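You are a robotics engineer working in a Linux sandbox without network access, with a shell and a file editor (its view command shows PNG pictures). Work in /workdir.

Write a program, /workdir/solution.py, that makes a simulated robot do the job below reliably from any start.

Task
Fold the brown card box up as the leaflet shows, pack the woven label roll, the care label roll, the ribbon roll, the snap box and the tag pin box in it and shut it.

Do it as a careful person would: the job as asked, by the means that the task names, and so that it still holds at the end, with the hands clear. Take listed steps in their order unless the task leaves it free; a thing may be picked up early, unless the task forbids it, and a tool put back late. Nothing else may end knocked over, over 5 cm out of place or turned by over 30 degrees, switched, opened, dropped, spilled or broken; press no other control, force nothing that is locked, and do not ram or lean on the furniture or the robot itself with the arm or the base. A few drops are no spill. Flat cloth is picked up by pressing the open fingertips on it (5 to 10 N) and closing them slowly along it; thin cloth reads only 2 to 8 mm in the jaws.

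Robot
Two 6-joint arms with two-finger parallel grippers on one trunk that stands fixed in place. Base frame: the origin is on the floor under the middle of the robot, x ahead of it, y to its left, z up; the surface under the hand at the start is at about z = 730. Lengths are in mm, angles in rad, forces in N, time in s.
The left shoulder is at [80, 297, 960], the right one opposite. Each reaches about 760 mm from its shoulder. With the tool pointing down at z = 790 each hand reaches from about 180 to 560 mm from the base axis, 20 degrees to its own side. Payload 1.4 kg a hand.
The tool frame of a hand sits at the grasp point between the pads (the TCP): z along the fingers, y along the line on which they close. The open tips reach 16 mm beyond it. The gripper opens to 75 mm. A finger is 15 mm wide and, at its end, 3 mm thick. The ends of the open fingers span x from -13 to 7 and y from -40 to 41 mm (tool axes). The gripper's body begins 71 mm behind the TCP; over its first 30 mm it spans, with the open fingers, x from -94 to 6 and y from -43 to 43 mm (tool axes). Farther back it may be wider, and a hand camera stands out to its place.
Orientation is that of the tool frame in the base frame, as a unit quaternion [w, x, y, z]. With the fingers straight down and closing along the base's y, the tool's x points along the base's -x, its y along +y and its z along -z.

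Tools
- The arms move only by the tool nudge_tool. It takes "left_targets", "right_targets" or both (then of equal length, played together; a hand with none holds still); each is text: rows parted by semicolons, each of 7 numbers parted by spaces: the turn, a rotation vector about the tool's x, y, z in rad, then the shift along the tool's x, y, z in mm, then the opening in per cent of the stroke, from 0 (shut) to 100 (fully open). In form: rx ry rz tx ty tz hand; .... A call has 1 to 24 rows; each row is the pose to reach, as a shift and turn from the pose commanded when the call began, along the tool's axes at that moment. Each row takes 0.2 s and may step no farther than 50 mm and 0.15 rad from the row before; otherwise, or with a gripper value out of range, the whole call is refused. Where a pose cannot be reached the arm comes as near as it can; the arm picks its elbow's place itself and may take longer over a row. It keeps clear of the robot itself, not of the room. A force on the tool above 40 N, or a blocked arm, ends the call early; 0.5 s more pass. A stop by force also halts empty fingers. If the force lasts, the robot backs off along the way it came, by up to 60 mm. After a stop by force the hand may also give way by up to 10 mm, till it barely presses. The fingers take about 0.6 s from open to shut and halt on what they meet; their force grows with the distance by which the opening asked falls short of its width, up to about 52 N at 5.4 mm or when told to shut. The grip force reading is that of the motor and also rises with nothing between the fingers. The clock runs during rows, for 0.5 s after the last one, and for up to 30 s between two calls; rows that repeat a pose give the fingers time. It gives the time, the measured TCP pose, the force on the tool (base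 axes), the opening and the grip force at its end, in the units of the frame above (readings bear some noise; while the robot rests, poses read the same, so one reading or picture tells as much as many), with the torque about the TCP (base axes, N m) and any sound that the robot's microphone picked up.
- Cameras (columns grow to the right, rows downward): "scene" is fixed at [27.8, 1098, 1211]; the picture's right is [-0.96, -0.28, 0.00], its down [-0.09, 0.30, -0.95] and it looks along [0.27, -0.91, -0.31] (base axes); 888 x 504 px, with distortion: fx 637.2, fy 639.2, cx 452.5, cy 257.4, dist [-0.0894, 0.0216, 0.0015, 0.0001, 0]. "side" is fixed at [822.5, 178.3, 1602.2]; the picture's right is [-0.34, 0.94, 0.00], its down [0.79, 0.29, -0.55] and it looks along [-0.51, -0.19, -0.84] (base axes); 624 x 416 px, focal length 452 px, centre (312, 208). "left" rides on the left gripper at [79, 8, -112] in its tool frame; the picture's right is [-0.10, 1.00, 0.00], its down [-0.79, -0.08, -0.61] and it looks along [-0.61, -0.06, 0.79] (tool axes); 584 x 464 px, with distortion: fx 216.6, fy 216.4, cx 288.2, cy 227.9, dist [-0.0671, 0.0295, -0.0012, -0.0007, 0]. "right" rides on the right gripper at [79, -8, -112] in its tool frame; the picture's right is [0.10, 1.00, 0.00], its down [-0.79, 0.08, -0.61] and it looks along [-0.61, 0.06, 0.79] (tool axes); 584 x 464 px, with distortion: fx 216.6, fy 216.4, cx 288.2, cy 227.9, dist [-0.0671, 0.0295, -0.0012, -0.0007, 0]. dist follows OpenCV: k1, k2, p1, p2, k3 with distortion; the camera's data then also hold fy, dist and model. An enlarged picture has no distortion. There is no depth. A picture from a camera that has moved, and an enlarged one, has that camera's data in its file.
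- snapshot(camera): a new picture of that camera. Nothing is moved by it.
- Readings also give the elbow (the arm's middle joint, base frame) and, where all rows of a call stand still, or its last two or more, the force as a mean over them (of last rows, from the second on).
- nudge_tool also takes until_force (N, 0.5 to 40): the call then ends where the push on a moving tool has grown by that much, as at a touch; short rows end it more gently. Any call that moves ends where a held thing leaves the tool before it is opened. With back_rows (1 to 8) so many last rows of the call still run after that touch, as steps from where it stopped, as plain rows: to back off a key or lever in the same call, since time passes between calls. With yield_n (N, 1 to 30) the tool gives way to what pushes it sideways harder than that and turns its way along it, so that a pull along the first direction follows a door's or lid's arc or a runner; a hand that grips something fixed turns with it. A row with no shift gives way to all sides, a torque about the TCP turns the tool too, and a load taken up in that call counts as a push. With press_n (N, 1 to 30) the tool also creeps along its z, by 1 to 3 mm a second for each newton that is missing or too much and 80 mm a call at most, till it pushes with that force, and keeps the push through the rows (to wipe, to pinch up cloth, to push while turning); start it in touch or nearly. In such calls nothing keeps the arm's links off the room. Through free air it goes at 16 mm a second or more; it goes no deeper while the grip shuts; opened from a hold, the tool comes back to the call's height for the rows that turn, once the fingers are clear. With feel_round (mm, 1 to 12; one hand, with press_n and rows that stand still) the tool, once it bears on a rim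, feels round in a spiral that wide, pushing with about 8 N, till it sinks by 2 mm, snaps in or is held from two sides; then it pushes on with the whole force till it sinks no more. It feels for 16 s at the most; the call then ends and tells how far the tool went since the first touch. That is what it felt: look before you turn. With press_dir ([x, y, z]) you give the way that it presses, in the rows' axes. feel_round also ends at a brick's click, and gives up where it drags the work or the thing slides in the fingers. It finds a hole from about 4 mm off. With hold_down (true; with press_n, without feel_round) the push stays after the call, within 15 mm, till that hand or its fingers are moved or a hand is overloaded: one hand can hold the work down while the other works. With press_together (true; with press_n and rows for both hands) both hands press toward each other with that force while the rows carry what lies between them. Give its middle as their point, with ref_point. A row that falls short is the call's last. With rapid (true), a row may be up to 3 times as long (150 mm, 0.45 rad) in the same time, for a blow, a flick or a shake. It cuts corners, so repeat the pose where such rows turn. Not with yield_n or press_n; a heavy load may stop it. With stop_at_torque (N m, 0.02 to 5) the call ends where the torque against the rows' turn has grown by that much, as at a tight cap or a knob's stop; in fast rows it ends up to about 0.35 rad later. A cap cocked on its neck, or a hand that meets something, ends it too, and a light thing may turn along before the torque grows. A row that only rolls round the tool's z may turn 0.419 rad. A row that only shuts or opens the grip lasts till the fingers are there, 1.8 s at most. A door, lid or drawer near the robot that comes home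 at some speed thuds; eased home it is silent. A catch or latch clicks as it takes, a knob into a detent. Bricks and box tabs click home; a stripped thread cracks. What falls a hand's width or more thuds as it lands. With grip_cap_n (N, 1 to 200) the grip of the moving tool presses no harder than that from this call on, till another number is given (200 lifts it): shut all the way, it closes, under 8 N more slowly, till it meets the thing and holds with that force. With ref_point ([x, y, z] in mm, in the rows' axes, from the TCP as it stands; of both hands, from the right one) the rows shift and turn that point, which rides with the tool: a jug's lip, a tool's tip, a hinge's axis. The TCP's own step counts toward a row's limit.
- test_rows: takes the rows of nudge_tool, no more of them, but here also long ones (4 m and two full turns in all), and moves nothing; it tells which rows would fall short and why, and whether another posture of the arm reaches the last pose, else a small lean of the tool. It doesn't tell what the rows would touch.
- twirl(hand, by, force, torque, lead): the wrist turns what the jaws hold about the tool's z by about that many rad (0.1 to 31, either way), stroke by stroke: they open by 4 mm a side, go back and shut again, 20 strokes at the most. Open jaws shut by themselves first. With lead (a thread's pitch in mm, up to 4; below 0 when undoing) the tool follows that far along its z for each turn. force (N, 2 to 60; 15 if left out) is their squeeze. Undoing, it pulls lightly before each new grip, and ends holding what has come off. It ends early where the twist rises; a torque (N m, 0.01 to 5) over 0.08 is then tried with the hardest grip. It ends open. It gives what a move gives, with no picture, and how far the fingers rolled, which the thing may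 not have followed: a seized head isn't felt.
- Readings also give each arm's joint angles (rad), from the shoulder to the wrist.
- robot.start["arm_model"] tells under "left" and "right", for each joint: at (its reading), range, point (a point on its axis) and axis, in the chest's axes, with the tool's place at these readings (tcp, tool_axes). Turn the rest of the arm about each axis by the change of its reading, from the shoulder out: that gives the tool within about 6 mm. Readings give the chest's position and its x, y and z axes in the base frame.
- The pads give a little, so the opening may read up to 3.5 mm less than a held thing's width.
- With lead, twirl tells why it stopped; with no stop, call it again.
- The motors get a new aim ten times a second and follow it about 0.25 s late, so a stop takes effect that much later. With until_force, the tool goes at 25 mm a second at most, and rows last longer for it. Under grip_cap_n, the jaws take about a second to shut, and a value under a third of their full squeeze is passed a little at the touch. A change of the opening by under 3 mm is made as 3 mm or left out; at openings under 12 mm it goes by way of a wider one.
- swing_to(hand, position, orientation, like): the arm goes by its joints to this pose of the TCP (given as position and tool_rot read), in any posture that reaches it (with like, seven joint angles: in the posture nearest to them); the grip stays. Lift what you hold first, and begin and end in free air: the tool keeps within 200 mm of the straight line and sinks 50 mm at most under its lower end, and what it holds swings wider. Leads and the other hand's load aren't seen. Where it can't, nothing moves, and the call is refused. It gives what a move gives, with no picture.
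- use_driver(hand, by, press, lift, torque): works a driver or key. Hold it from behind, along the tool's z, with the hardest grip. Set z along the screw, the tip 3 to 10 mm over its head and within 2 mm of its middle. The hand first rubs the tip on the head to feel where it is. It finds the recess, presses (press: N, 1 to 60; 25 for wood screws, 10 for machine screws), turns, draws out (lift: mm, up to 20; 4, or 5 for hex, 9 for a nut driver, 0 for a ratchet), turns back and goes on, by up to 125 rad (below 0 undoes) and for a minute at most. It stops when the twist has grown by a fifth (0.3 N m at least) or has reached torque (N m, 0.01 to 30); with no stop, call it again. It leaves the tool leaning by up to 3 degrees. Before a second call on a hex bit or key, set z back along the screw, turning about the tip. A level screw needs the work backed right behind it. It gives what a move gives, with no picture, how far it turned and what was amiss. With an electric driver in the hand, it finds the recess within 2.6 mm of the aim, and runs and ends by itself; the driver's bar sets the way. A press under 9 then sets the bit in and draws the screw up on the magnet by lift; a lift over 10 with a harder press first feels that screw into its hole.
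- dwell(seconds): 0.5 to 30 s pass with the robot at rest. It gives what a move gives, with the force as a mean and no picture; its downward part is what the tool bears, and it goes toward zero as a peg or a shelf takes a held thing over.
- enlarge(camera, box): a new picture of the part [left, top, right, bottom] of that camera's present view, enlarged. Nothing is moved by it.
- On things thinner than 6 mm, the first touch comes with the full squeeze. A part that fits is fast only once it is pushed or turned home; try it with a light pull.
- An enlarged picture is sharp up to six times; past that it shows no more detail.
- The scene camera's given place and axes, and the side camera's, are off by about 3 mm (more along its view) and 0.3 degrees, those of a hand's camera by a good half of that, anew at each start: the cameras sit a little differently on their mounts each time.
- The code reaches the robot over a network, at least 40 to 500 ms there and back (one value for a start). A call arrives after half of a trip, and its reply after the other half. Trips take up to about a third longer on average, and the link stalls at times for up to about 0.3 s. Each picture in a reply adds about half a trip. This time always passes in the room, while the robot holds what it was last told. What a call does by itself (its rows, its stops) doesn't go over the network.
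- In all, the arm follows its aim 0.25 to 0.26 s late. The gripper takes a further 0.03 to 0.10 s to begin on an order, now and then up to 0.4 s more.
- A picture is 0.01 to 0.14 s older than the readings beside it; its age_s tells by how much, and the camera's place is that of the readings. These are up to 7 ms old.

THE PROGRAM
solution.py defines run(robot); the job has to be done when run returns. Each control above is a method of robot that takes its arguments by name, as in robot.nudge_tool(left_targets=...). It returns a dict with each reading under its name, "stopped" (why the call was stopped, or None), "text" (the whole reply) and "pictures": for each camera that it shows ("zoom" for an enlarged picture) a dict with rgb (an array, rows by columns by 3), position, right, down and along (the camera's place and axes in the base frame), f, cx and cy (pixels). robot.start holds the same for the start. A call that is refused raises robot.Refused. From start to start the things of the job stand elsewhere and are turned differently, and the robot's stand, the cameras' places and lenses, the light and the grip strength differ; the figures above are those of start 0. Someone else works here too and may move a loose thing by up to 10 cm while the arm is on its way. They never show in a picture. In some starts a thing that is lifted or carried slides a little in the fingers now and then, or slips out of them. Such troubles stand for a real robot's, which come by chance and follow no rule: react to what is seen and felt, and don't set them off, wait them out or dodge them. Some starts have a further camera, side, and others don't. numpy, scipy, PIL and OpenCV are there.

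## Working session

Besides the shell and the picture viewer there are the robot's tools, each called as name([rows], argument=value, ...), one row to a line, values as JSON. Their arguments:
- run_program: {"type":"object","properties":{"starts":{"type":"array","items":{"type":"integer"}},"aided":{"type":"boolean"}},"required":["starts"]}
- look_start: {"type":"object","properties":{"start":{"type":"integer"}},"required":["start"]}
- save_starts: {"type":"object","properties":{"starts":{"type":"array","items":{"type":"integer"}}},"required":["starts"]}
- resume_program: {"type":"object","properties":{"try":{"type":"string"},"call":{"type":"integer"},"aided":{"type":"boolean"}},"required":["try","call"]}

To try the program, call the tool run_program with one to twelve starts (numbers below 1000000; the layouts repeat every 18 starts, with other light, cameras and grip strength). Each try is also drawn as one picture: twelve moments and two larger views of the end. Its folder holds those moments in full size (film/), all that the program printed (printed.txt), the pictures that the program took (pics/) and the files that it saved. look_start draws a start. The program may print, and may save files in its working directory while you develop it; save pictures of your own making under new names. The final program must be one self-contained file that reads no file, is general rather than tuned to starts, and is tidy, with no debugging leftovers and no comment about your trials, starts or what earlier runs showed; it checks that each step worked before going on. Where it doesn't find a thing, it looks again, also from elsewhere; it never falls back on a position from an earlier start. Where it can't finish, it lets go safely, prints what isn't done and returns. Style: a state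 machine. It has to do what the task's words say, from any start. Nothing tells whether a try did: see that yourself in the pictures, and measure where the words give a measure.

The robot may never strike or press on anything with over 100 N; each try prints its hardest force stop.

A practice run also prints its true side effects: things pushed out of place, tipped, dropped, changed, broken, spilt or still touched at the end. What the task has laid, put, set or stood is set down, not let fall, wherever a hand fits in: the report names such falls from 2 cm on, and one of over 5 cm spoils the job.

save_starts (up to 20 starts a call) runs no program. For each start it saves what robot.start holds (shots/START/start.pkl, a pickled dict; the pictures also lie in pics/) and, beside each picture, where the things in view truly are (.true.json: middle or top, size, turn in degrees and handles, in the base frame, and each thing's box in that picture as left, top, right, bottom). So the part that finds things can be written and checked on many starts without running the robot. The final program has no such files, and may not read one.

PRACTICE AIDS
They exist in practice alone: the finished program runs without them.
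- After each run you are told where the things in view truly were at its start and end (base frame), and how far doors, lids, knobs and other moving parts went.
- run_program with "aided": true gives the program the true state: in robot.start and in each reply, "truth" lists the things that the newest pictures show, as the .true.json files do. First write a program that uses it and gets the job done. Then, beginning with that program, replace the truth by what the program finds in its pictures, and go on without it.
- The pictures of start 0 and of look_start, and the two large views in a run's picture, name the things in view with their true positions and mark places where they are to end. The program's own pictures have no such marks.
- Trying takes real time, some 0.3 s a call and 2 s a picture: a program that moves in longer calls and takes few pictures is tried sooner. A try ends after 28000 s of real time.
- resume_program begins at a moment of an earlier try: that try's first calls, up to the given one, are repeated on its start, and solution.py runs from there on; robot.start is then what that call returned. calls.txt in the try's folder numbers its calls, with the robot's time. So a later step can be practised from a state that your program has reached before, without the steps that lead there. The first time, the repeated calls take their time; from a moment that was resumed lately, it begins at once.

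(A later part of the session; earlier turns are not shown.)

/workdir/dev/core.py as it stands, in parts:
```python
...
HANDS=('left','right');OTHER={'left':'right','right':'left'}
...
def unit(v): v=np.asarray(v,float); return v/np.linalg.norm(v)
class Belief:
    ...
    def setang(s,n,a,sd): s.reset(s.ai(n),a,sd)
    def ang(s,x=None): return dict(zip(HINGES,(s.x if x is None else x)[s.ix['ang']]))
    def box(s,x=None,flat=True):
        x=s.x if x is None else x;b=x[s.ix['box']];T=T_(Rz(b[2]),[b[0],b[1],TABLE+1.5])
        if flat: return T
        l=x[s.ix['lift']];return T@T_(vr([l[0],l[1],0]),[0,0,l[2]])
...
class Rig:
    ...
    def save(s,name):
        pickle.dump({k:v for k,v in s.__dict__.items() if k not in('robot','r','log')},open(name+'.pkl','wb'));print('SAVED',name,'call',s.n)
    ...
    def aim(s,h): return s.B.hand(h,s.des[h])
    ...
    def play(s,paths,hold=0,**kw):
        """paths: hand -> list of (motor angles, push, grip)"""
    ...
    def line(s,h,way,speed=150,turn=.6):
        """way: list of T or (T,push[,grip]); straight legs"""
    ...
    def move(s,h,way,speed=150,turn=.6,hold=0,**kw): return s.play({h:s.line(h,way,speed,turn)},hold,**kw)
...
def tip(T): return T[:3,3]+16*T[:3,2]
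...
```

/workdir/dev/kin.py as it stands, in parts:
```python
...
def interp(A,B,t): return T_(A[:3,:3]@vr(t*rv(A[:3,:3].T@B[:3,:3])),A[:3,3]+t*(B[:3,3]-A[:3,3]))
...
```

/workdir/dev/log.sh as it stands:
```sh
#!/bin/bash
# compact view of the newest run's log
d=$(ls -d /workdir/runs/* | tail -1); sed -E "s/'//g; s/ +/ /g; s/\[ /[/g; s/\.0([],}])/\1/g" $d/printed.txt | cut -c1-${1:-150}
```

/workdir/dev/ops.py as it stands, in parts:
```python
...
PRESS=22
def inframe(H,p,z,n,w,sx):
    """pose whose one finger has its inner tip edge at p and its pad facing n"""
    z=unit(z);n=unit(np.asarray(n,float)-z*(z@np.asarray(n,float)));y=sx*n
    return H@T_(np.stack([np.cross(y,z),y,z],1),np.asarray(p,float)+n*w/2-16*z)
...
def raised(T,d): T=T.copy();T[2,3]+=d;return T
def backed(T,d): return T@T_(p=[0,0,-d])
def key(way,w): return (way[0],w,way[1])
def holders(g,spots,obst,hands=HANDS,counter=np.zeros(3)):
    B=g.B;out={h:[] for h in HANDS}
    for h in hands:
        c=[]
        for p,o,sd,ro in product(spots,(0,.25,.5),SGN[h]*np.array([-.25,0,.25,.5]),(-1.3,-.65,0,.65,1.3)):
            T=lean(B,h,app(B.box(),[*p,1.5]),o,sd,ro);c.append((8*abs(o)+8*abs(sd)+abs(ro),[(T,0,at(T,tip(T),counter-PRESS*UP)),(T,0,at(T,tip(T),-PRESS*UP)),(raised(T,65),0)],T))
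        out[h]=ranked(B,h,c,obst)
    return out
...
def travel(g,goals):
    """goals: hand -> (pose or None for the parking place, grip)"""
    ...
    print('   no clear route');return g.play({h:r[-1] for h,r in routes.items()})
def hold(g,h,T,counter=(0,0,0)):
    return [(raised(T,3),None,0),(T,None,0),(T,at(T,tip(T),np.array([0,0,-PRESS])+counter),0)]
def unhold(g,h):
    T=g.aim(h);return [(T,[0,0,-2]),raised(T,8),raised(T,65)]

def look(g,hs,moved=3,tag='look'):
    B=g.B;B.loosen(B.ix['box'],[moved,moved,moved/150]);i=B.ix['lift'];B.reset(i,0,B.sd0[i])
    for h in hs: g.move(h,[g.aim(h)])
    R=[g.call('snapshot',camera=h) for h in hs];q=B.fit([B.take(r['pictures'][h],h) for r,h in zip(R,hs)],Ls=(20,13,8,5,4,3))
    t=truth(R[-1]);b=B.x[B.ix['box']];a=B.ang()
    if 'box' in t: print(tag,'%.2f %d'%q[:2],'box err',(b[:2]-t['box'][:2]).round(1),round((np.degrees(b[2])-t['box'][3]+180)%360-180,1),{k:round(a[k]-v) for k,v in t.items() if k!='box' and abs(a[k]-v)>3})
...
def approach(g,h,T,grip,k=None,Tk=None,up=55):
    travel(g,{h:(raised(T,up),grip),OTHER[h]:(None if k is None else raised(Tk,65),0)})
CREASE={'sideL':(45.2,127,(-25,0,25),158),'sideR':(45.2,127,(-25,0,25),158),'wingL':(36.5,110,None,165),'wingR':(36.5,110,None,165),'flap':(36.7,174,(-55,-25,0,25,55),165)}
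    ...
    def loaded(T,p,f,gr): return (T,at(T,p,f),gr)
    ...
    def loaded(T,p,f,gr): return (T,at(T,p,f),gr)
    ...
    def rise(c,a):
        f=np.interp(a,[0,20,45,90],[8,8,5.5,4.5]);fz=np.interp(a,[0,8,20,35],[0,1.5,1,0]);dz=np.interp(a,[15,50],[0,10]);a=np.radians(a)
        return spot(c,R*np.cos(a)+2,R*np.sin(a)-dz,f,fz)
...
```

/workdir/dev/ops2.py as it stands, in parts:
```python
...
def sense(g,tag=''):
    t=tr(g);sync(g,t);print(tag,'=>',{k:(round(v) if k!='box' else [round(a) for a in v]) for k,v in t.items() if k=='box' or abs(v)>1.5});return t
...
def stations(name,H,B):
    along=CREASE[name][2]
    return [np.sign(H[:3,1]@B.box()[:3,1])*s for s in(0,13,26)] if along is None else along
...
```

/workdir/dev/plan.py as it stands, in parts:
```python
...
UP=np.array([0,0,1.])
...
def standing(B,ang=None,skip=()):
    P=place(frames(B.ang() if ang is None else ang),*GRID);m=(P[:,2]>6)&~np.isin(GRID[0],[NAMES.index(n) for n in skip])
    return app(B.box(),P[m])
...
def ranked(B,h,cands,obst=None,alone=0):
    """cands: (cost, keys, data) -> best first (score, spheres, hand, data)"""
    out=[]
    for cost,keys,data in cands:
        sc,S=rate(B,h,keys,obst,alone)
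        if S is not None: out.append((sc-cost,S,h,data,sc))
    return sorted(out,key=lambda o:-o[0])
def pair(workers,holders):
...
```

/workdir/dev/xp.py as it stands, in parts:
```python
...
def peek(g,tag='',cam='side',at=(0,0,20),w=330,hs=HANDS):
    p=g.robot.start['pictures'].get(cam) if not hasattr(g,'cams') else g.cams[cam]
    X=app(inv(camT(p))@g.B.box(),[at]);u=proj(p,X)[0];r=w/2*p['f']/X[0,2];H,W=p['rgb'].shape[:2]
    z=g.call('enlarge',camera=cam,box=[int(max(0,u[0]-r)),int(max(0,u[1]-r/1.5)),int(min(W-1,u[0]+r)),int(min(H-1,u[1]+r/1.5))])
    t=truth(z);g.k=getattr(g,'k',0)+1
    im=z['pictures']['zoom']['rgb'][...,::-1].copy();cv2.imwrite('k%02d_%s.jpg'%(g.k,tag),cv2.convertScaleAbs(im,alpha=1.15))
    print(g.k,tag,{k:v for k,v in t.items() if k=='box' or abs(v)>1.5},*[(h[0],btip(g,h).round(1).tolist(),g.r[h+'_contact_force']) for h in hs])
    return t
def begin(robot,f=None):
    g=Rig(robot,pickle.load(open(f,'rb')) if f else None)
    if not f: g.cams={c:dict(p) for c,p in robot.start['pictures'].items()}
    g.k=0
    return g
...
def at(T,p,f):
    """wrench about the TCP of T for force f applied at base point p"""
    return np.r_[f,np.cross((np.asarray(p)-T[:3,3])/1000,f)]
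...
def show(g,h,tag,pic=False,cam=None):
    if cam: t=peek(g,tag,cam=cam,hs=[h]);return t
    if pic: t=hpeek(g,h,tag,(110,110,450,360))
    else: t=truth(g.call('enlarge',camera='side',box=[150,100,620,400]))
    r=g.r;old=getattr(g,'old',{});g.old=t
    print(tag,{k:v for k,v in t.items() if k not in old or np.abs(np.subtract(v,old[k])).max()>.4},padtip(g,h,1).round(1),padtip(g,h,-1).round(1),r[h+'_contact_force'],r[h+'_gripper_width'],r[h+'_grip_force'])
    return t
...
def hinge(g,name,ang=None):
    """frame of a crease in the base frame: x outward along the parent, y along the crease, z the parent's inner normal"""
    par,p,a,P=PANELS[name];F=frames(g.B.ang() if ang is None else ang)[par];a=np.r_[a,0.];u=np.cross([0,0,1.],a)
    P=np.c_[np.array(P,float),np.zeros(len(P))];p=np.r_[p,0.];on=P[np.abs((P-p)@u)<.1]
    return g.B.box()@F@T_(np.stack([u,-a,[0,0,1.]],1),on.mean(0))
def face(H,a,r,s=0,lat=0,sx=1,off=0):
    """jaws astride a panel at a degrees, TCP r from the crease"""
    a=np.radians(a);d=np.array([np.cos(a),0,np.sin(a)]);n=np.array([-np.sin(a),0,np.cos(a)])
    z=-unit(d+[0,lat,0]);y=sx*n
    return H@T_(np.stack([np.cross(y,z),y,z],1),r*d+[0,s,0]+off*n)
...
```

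```bash
cd /workdir && dev/log.sh 170 | grep -v -E "^ *$|^look|^touch|^e\[|^[012]\.[0-9]" | sed -E 's/(ear[FB][LR]|side[LR]|top|inner|front): [0-9.]+,? ?//g'
```

```text
wingR => {box: [407, 8, 732, -179, 0], }
prise wingR right (np.float64(0.0), 0, 1) score 25
resync left [-0, -0.01, 0.015, -0.005, 0.006, -0.004]
resync right [-0.004, -0.012, 0.015, -0.028, -0.049, -0.03]
pivot w62.1 {box: [405, 8, 732, -179, 0], wingR: 24.3, lid: 0.1, flap: 0.1, wingL: 0.3} [68.1 174.4 -0.6] [127.2 174.3 11.4] [-5.8, -1.3, 20] 60.3 13.2
prised => {box: [405, 8, 732, -179, 0], wingR: 7, }
bend wingR right (np.float64(26.0), -0.15, -1) score 25 19 gap 37 [-42. 125. 2.] [0.1 -0.5 -0.9]
pushed {box: [406, 6, 732, -179, 0], wingR: 65.7, } [106.5 199.1 30.1] [31.9 200.3 38. ] [-9, -0.3, 4.3] 75.0 0.4
135 {wingR: 147.8} [63.5 199. 19. ] [-10.6 200.5 30.5] [-5.4, -0.3, 2.7] 75.0 0.1
held {wingR: 76.2} [47.9 206.8 1.3] [-25.8 208.3 15.2] [0.4, -0.1, 3.8] 75.0 0.0
wingR => {box: [406, 6, 732, -179, 0], wingR: 76, }
SAVED wingR call 308
bring => {box: [406, 6, 732, -179, 0], wingR: 76, }
drag left ((0, 30), np.float64(0.5235987755982988), 0) 1 score 25
bring => {box: [367, 12, 731, -178, 0], }
wingL => {box: [367, 12, 731, -178, 0], }
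prise wingL right (np.float64(-0.0), 0, -1) score 25
pivot w62.1 {box: [369, 13, 732, -178, 0], wingL: 23.9, lid: 0.1, flap: 0.2, wingR: 76} [-119.1 168.2 6.6] [-59.4 168.6 -3.6] [5.8, 0.5, 19.7] 60.6 9.7
prised => {box: [369, 13, 732, -178, 0], wingL: 6, wingR: 76, }
bend wingL right (np.float64(-26.0), 0, 1) score 25 25 gap 35 [42. 125. 2.] [0.2 -0.4 -0.9]
pushed {box: [370, 11, 732, -178, 0], wingL: 74.6, } [-24.8 196.5 41.2] [-99.1 196.6 31.2] [7.3, -1.1, 0.7] 75.0 2.3
135 {wingL: 80.9} [41.6 200.7 28.2] [-30.3 200. 8. ] [0.7, -0.5, -0.4] 74.7 0.1
held {wingL: 79.5} [49.7 204.1 20.1] [-21.4 203.8 -0.5] [1.2, -0.6, 14.9] 74.1 0.1
wingL => {box: [371, 11, 732, -178, 0], wingL: 80, wingR: 76, }
SAVED wings call 345
flap => {box: [371, 11, 732, -178, 0], wingL: 80, wingR: 76, }
prise flap right (0, 0, -1) score 25
pivot w60.6 {box: [371, 8, 732, -178, 0], flap: 18, } [0.9 266.8 6.8] [0.9 212.8 -1.2] [0.4, -4.8, 17.5] 54.6 12.3
prised => {box: [371, 8, 732, -178, 0], flap: 4, wingL: 80, wingR: 76, }
bend flap right (55, 0, -1) score 25 9 gap 33 [55. 130. 2.] [0. -0.5 -0.9]
pushed {box: [350, 20, 732, -168, 0], flap: 67.2, } [-73.7 221.6 32.2] [-71.8 147.9 45.9] [2.5, -3.8, -2] 75.0 0.8
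135 {flap: 160.3, } [-64.4 174.5 11.4] [-63.3 101.9 29.9] [0.2, -2.2, 3.8] 75.0 0.0
held {flap: 172} [-64.8 174.9 2.7] [-63.8 102.3 20.3] [2.3, 1.3, 16.7] 74.7 0.1
flap => {box: [350, 19, 732, -168, 0], wingR: 76, flap: 98, wingL: 79, }
 => {box: [350, 19, 732, -168, 0], wingR: 76, flap: 98, }
1 lid {box: [350, 19, 732, -168, 0], wingR: 75.9, flap: 97.6, } (l, [-9.7, -326.2, 220.8], [2.3, -0.7, 1.7]) (r, [138.1, 336.6, 222.3],
SAVED lid call 375
```

```bash
cd /workdir && cat >> dev/ops2.py <<'E'
def overfold(g,name,hands=HANDS,edge=250,final=168):
    B=g.B;H=hinge(g,name);L,length=CREASE[name][:2];lift=2*length/L;r=L-11;a0=B.ang()[name]
    def spot(c,x,z,f=0,fz=0):
        s,lat,sx=c;return inframe(H,[x,s,z+6*abs(lat)],[-.12,lat,-1],[-1,0,0],50,-sx),app(H,[x,s,z]),H[:3,:3]@[-f,0,fz],50/.75
    push=lambda *a:loaded(*spot(*a))
    def arc(c,a):
        m=2*length/r*np.clip((a-a0+3)/(a0*.67+10),0,1)*np.interp(a,[140,final],[.9,1.4]);a=np.radians(a);co,si=np.cos(a),np.sin(a)
        if a<np.pi/2: return push(c,L*co+1.5*si,L*si-11,m*r/L,0)
        return push(c,r*co+1.5*si,r*si-1.5*co,m*np.sin(a+.15)*.85,m*np.cos(a+.15))
    x0=max(0,L*np.cos(np.radians(a0)))+10;z0=L*np.sin(np.radians(a0))-11
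    obst=standing(B,skip=[name]);work=[]
    for h in hands:
        work+=ranked(B,h,[(80*c[1]**2+abs(c[0])/10,[key(push(c,x0,z0),50),key(arc(c,110),50),key(arc(c,final),50),(push(c,10,85)[0],50)],c) for c in product(stations(name,H,B),(-.3,-.15,0,.15,.3),(1,-1))],obst)
    work.sort(key=lambda o:-o[0])
    spots=[app(inv(B.box())@H,[-x,y,0])[:2] for x in(95,135) for y in(-48,48)] if name!='flap' else [(x,y) for x in(-55,0,55) for y in (130,160)]
    sc,w,o,gap=pair(work,holders(g,[p for p in spots if app(B.box(),[*p,0])[0]>edge+15],obst,[OTHER[h] for h in hands],H[:3,0]*lift*.5));h,c,k,Th=w[2],w[3],o[2],o[3]
    print('overfold',name,h,c,'score %.0f %.0f gap %.0f'%(w[4],o[4],gap))
    approach(g,h,push(c,x0,z0)[0],50/.75,k,Th,up=60);look(g,[h]);H=hinge(g,name)
    g.play({h:g.line(h,[push(c,x0,z0)],speed=70),k:g.line(k,hold(g,k,Th,H[:3,0]*lift*.4),speed=80)},hold=1)
    for a1,a2 in((a0,100),(106,135),(141,final)): g.move(h,[arc(c,a) for a in np.linspace(a1,a2,6)],speed=30,hold=3*(a2==final));show(g,h,'a%d'%a2)
    g.move(h,[push(c,-r,6),push(c,-r*.6,r),push(c,0,L+8),push(c,10,L+14),push(c,10,85)],speed=80);g.move(k,unhold(g,k))
def lidpoint(b,l,rho,off=1.5):
    b,t=np.radians([b,b+l]);n=np.array([-np.sin(t),np.cos(t)])
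    return 45.1*np.array([np.cos(b),np.sin(b)])+rho*np.array([np.cos(t),np.sin(t)])-off*n,n
def withang(B,**k): return {**B.ang(),**k}
def liftlid(g,hands=HANDS):
    B=g.B
    def grip(c,b,gr=0):
        l=min(b,10);Hf=hinge(g,'flap',withang(B,back=b,lid=l));T=face(Hf,92-(b+l)*.45,21,*c)
        return (T,at(T,tip(T),Hf[:3,2]*2.3*min(1,b/12)),gr)
    obst=standing(B,skip=['flap']);work=[]
    for h in hands: work+=ranked(B,h,[(30*c[1]**2+abs(c[0])/10,[key(grip(c,0),30),key(grip(c,40),30),(raised(grip(c,0)[0],50),30)],c) for c in product((-30,0,30),(-.3,0,.3),(1,-1))],obst)
    work.sort(key=lambda o:-o[0])
    sc,w,o,gap=pair(work,holders(g,list(product((-35,0,35),(0,25))),obst,[OTHER[h] for h in hands]));h,c,k,Th=w[2],w[3],o[2],o[3]
    print('liftlid',h,c,'score %.0f %.0f gap %.0f'%(w[4],o[4],gap),app(inv(B.box()),tip(Th)).round(),Th[:3,2].round(2))
    approach(g,h,grip(c,0)[0],40,k,Th);look(g,[h])
    g.play({h:g.line(h,[grip(c,0,40)],speed=70),k:g.line(k,hold(g,k,Th),speed=80)},hold=1)
    g.move(h,[grip(c,0)]*4+[grip(c,b) for b in range(4,41,4)],speed=80,hold=1,grip_cap_n=20);show(g,h,'lifted')
    T=grip(c,20)[0];g.move(h,[grip(c,30),(T,None,0)]+[(T,None,60)]*3+[backed(T,50)],speed=80);g.move(k,unhold(g,k))
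def pushlid(g,shut,hands=HANDS):
    B=g.B;H=hinge(g,'back');A=B.ang();b0,l0=A['back'],A['lid'];rho=103
    def spot(c,x,z,fx=0,fz=0,w=30):
        s,lat,sx=c;T=inframe(H,[x,s,z+6*abs(lat)],[-.1,lat,-1],[-1,0,0],w,-sx);return (T,at(T,app(H,[x,s,z]),H[:3,:3]@[fx,0,fz]),w/.75)
    def on(c,b,l,F,gap=0):
        if b+l<90: p,n=lidpoint(b,l,123);return spot(c,p[0]+gap,p[1]-20,*(F*unit(n*[1,.4]))*(1+.8*n[1]))
        p,n=lidpoint(b,l,rho);return spot(c,p[0]+gap,p[1],*(F*(n+[0,-.45*abs(n[0])])),np.interp(l,[20,50],[30,0]))
    bs=np.linspace(b0,90,int((90-b0)/4)+2);rise=lambda c:[on(c,b,l0+8*min(1,(b-b0)/12),2.3*min(1,(b-b0+4)/(b0*.67+12))) for b in bs]
    last=88 if shut else l0+12;obst=standing(B,skip=['back','lid','flap','wingL','wingR']);work=[]
    for h in hands: work+=ranked(B,h,[(80*c[1]**2+abs(c[0])/10,[key(on(c,b0,l0,0,12),30),key(on(c,90,l0+8,3),30),key(on(c,90,(l0+last)/2,4),10),key(on(c,90,last,4),0)],c) for c in product((-40,-20,0,20,40),(-.3,0,.3),(1,-1))],obst)
    work.sort(key=lambda o:-o[0]);late=np.concatenate([standing(B,withang(B,back=91,lid=l)) for l in np.linspace(l0,last+5,4)])
    hs=holders(g,list(product((-35,0,35),(-40,-20,0))),late,[OTHER[h] for h in hands],H[:3,0]*2) if not shut else holders(g,[(x,-65) for x in(-50,-25,0,25,50)],late,[OTHER[h] for h in hands],H[:3,0]*3,z=46.5,sides=(.4,.6,.8))
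    sc,w,o,gap=pair(work,hs);h,c,k,Th=w[2],w[3],o[2],o[3]
    print('pushlid',h,c,'score %.0f %.0f gap %.0f'%(w[4],o[4],gap),app(inv(B.box()),tip(Th)).round(),Th[:3,2].round(2))
    approach(g,h,on(c,b0,l0,0,14)[0],40,k,Th);look(g,[k]);H=hinge(g,'back')
    g.play({h:g.line(h,[on(c,b0,l0,0,14)],speed=70),k:g.line(k,hold(g,k,Th,H[:3,0]*(2+shut),12 if shut else PRESS),speed=80)},hold=1)
    g.move(h,rise(c),speed=80);show(g,h,'up')
    if shut:
        for ls in((15,22,30,38,45),(50,55,60),(65,70),(75,80),(85,90)):
            g.move(h,[on(c,90,l,3.6) for l in ls],speed=60);show(g,h,'lid%d'%ls[-1])
            if ls[-1]==60: g.move(k,[(g.aim(k),[0,0,-2]),backed(g.aim(k),50)])
        T=g.aim(h);g.move(h,[(T,at(T,tip(T),-10*UP))],hold=3);show(g,h,'pressed');peek(g,'pressed',cam='scene');g.move(h,[T,raised(T,60)],speed=50);show(g,h,'free')
    else:
        g.move(h,[on(c,90,last,3.2)],hold=3);show(g,h,'held')
        p=lidpoint(50,l0,135)[0];g.move(h,[on(c,70,l0,1),on(c,50,l0,0,10),spot(c,p[0]+15,p[1]+45)],speed=100);g.move(k,unhold(g,k))
E
python3 - <<'E'
s=open('dev/ops.py').read()
s=s.replace("def holders(g,spots,obst,hands=HANDS,counter=np.zeros(3)):","def holders(g,spots,obst,hands=HANDS,counter=np.zeros(3),z=1.5,sides=(-.25,0,.25,.5)):")
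s=s.replace("SGN[h]*np.array([-.25,0,.25,.5])","SGN[h]*np.array(sides)").replace("app(B.box(),[*p,1.5]),o,sd,ro)","app(B.box(),[*p,z]),o,sd,ro)")
s=s.replace("def hold(g,h,T,counter=(0,0,0)):","def hold(g,h,T,counter=(0,0,0),F=PRESS):").replace("np.array([0,0,-PRESS])+counter","np.array([0,0,-F])+counter")
open('dev/ops.py','w').write(s)
E
cat > solution.py <<'E'
import sys;sys.path.insert(0,'/workdir/dev')
from ops2 import *
def run(robot):
    g=begin(robot,'/workdir/runs/052_start4/lid.pkl')
    overfold(g,'wingL');sense(g);overfold(g,'wingR');sense(g);g.save('wings')
    liftlid(g);sense(g);g.B.setang('back',max(15,g.B.ang()['back']),1);g.save('lifted');pushlid(g,False);sense(g);g.save('back')
    g.B.setang('back',max(45,g.B.ang()['back']),1);pushlid(g,True)
    travel(g,{h:(None,0) for h in HANDS});sense(g);peek(g,'lid');g.save('shut')
    print(' '*2500)
E
python3 dev/dry.py 4 | tail -12
```

```text
overfold wingL right (np.float64(-13.0), 0, 1) score 25 25 gap 35
overfold wingR right (np.float64(26.0), 0, -1) score 24 25 gap 35
liftlid right (0, 0, 1) score 23 22 gap 39 [35.  0.  2.] [ 0.3 -0.3 -0.9]
pushlid right (0, 0, -1) score 25 -7 gap 55 [-35. -40.   2.] [ 0.2 -0.4 -0.9]
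   no clear route
pushlid right (40, 0, -1) score 21 8 gap 16 [ 25. -65.  46.] [ 0.1 -0.5 -0.8]
dry ok
```

resume_program(try="052_start4", call=375, aided=true)

```text
start 4: the program ran to its end; ended at 717 s after 73 calls; force stops 0; side effects: none; picture: runs/053_start4/film.png
truly, at the start (base frame, mm): brown card box middle [379.0, 28.0, 731.0], turned 177.0 degrees; woven label roll middle [491.0, -284.0, 739.0], turned 12.0 degrees; brown card box inside top [379.0, 26.0, 733.0], turned 177.0 degrees; care label roll middle [602.0, -163.0, 740.0], turned -83.0 degrees; ribbon roll middle [576.0, 24.0, 738.0], turned -171.0 degrees; snap box middle [693.0, 242.0, 740.0], turned 122.0 degrees; tag pin box middle [600.0, 123.0, 740.0], turned -125.0 degrees; brown card box wall top middle [384.0, 143.0, 731.0], turned to -0.0 degrees (shut 90.0, open 0.0); brown card box inner wall middle [386.0, 168.0, 731.0], turned to 0.0 degrees (shut 90.0, open 0.0); brown card box front wall middle [383.0, 117.0, 731.0], turned to -0.0 degrees (shut 90.0, open 0.0); brown card box right front ear middle [264.0, 125.0, 731.0], turned to -0.0 degrees (shut 90.0, open 0.0); brown card box left front ear middle [502.0, 114.0, 731.0], turned to -0.0 degrees (shut 90.0, open 0.0); brown card box right side middle [260.0, 33.0, 731.0], turned to 0.0 degrees (shut 90.0, open 0.0); brown card box left side middle [498.0, 22.0, 731.0], turned to 0.0 degrees (shut 90.0, open 0.0); brown card box back wall middle [375.0, -62.0, 731.0], turned to -0.0 degrees (shut 90.0, open 0.0); brown card box right back ear middle [256.0, -56.0, 731.0], turned to 0.0 degrees (shut 90.0, open 0.0)
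truly, at the end (base frame, mm): brown card box middle [350.0, 19.0, 731.0], turned -167.0 degrees; woven label roll middle [491.0, -286.0, 739.0], turned 12.0 degrees; brown card box inside top [351.0, 17.0, 733.0], turned -167.0 degrees; care label roll middle [602.0, -163.0, 740.0], turned -83.0 degrees; ribbon roll middle [582.0, 23.0, 738.0], turned -172.0 degrees; snap box middle [693.0, 242.0, 740.0], turned 122.0 degrees; tag pin box middle [600.0, 123.0, 740.0], turned -125.0 degrees; small square tray middle [370.0, 410.0, 741.0], turned -90.0 degrees; brown card box lid flap middle [402.0, -197.0, 785.0], turned to 97.7 degrees (shut 90.0, open 0.0); brown card box right lid wing middle [299.0, -167.0, 768.0], turned to 87.9 degrees (shut 90.0, open 0.0); spare label bundle middle [335.0, 522.0, 742.0], turned -84.0 degrees; thread reel middle [415.0, 520.0, 757.0], turned 90.0 degrees; brown card box lid middle [390.0, -147.0, 751.0], turned to 15.5 degrees (shut 90.0, open 0.0); brown card box wall top middle [335.0, 80.0, 776.0], turned to 93.9 degrees (shut 90.0, open 0.0); brown card box front wall middle [335.0, 84.0, 754.0], turned to 89.4 degrees (shut 90.0, open 0.0); brown card box inner wall middle [336.0, 77.0, 754.0], turned to 85.2 degrees (shut 90.0, open 0.0)
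truly, parts that move: brown card box wall top turns from 90 (shut) to 0 (open) degrees: -0 at the start, -0 to 94 on the way, 93.9 at the end; brown card box inner wall turns from 90 (shut) to 0 (open) degrees: 0 at the start, 0 to 92.8 on the way, 85.2 at the end; brown card box front wall turns from 90 (shut) to 0 (open) degrees: -0 at the start, -0 to 90.6 on the way, 89.4 at the end; brown card box right front ear turns from 90 (shut) to 0 (open) degrees: -0 at the start, -0 to -0 on the way, -0 at the end; brown card box left front ear turns from 90 (shut) to 0 (open) degrees: -0 at the start, -0 to 90.4 on the way, 89.6 at the end; brown card box right side turns from 90 (shut) to 0 (open) degrees: 0 at the start, 0 to 89.8 on the way, 89.7 at the end; brown card box left side turns from 90 (shut) to 0 (open) degrees: 0 at the start, 0 to 89.9 on the way, 89.8 at the end; brown card box back wall turns from 90 (shut) to 0 (open) degrees: -0 at the start, -0.2 to 17.1 on the way, 1.6 at the end
```

```bash
cd /workdir && dev/log.sh 190 | grep -v -E "^ *$|^touch|^e\[|^[012]\.[0-9]" | sed -E 's/(earF[LR]|side[LR]|top|inner|front): [0-9.]+,? ?//g'
```

```text
overfold wingL right (np.float64(-13.0), 0, 1) score 25 25 gap 35
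look 1.00 108 box err [-1.5 0.4] -0.6 {}
a100 {box: [351, 19, 732, -168, 0], wingL: 107.8, flap: 97.6, } [-36.2 183.9 29.2] [-85.9 183.8 22.6] [5.6, 0.8, -0.8] 50.1 0.8
a135 {wingL: 160.4, } [-20. 183.3 16.1] [-69.5 183.4 8.7] [6.5, 1.3, 0.2] 50.1 1.9
a168 {wingL: 172, } [-18.8 183.9 7.8] [-68.2 184.2 1.5] [2.8, 0.4, 13.3] 49.8 0.1
 => {box: [351, 19, 732, -168, 0], wingL: 98, earBR: 80, wingR: 76, flap: 98, earBL: 76, }
overfold wingR right (np.float64(26.0), 0, -1) score 24 25 gap 35
look 0.99 93 box err [-0.2 -1.8] -0.2 {}
a100 {box: [351, 18, 731, -168, 0], wingR: 107.1, wingL: 97.8, } [86.4 200.5 24.7] [36.7 200.3 31. ] [-4.7, -1.2, -0.1] 50.1 1.2
a135 {box: [351, 18, 732, -168, 0], wingR: 144.9} [71.9 201.4 15.5] [22.3 201.2 22.1] [-5.3, 0.1, 3.2] 50.1 1.5
a168 {wingR: 153.8} [71.6 200.6 10.1] [21.8 200.5 15.3] [-4.8, 0.3, 17.4] 50.1 0.1
 => {box: [351, 18, 732, -168, 0], wingR: 88, earBL: 76, earBR: 80, flap: 97, wingL: 98, }
SAVED wings call 402
liftlid right (0, 0, 1) score 23 22 gap 39 [35. -0. 2.] [0.3 -0.3 -0.9]
look 0.97 164 box err [-1.6 0.6] 0.2 {}
lifted {box: [352, 18, 731, -168, 0], flap: 58.2, lid: 42.7, back: 17.1} [1.8 170.3 123.3] [1.7 168.2 122.2] [-3.2, -3.5, -1.9] 2.4 21.9
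 => {box: [352, 18, 731, -168, 0], flap: 78, earBR: 80, lid: 16, back: 2, }
SAVED lifted call 411
pushlid right (0, 0, -1) score 25 -7 gap 36 [-35. -40. 2.] [0.2 -0.4 -0.9]
 no clear route
look 0.58 72 box err [-0.6 -0.6] 0.1 {}
up {earBL: 76.1, back: 1.4} [-0.6 15. 137. ] [-0.4 -11.2 140.5] [-4.2, -3.3, 0.1] 26.4 0.2
held {} [-4.7 1.7 131.5] [-4.5 -20.2 134.5] [-2.8, -2.3, 0.6] 22.2 0.0
 => {box: [349, 21, 731, -167, 0], earBL: 76, earBR: 80}
SAVED back call 423
pushlid right (40, 0, -1) score 20 8 gap 14 [25. -65. 46.] [0.1 -0.5 -0.8]
look 0.64 172 box err [0.4 -0. ] 0.3 {flap: -20}
up {box: [350, 20, 731, -167, 0], } [-37.9 14.4 135.8] [-37.8 -11.8 139.1] [-4.2, -4.6, -1.1] 26.4 0.0
lid45 {} [-44.3 -20.5 111.2] [-44.3 -24.9 111.8] [-1, -0.9, 0.2] 4.5 0.1
lid60 {} [-42.3 -29.3 90.9] [-42.3 -29.3 90.9] [-3, -3.6, 0] 0.0 24.8
lid70 {box: [350, 19, 731, -167, 0], } [-41.9 -35.7 73.5] [-41.9 -35.7 73.5] [0.4, -0.8, 1.1] 0.0 25.0
lid80 {} [-35.9 -30.9 52.1] [-35.9 -30.9 52.1] [1.3, -0.3, 0.2] 0.0 25.1
lid90 {} [-36.5 -30.2 33.1] [-36.5 -30.2 33.1] [-1.2, -1.5, 0.3] 0.0 25.0
pressed {} [-32.4 -21.8 13. ] [-32.4 -21.8 13. ] [0.4, -0.4, 0.8] 0.0 24.9
1 pressed {box: [350, 19, 731, -167, 0], earBL: 76, back: 1.6, earBR: 79.7} (l, [20.1, -89.3, 93.3], [0.6, -0.1, -
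free {} [-46.2 -34.7 110.5] [-46.2 -34.7 110.5] [-1.4, -1, -1.4] 0.0 25.0
 => {box: [350, 19, 731, -167, 0], flap: 98, wingR: 88, lid: 16, }
2 lid {box: [350, 19, 731, -167, 0], flap: 97.7, wingR: 87.9, lid: 15.5, } (l, [-14.8, -327.2, 220.8], [-0.1, 0.1, -1.9]) (r, [144.3, 332.8, 221.6], [2.1, 
SAVED shut call 448
```

```bash
cd /workdir && wc -l dev/*.py && cat solution.py
```

```text
   16 dev/caps_fit.py
  209 dev/core.py
   48 dev/dry.py
   25 dev/fric_fit.py
   44 dev/kin.py
  177 dev/ops.py
  278 dev/ops2.py
   56 dev/plan.py
   40 dev/scan.py
   40 dev/selfcoll_fit.py
   17 dev/top.py
  157 dev/vis.py
   93 dev/xp.py
 1200 total
import sys;sys.path.insert(0,'/workdir/dev')
from ops2 import *
def run(robot):
    g=begin(robot,'/workdir/runs/052_start4/lid.pkl')
    overfold(g,'wingL');sense(g);overfold(g,'wingR');sense(g);g.save('wings')
    liftlid(g);sense(g);g.B.setang('back',max(15,g.B.ang()['back']),1);g.save('lifted');pushlid(g,False);sense(g);g.save('back')
    g.B.setang('back',max(45,g.B.ang()['back']),1);pushlid(g,True)
    travel(g,{h:(None,0) for h in HANDS});sense(g);peek(g,'lid');g.save('shut')
    print(' '*2500)
```

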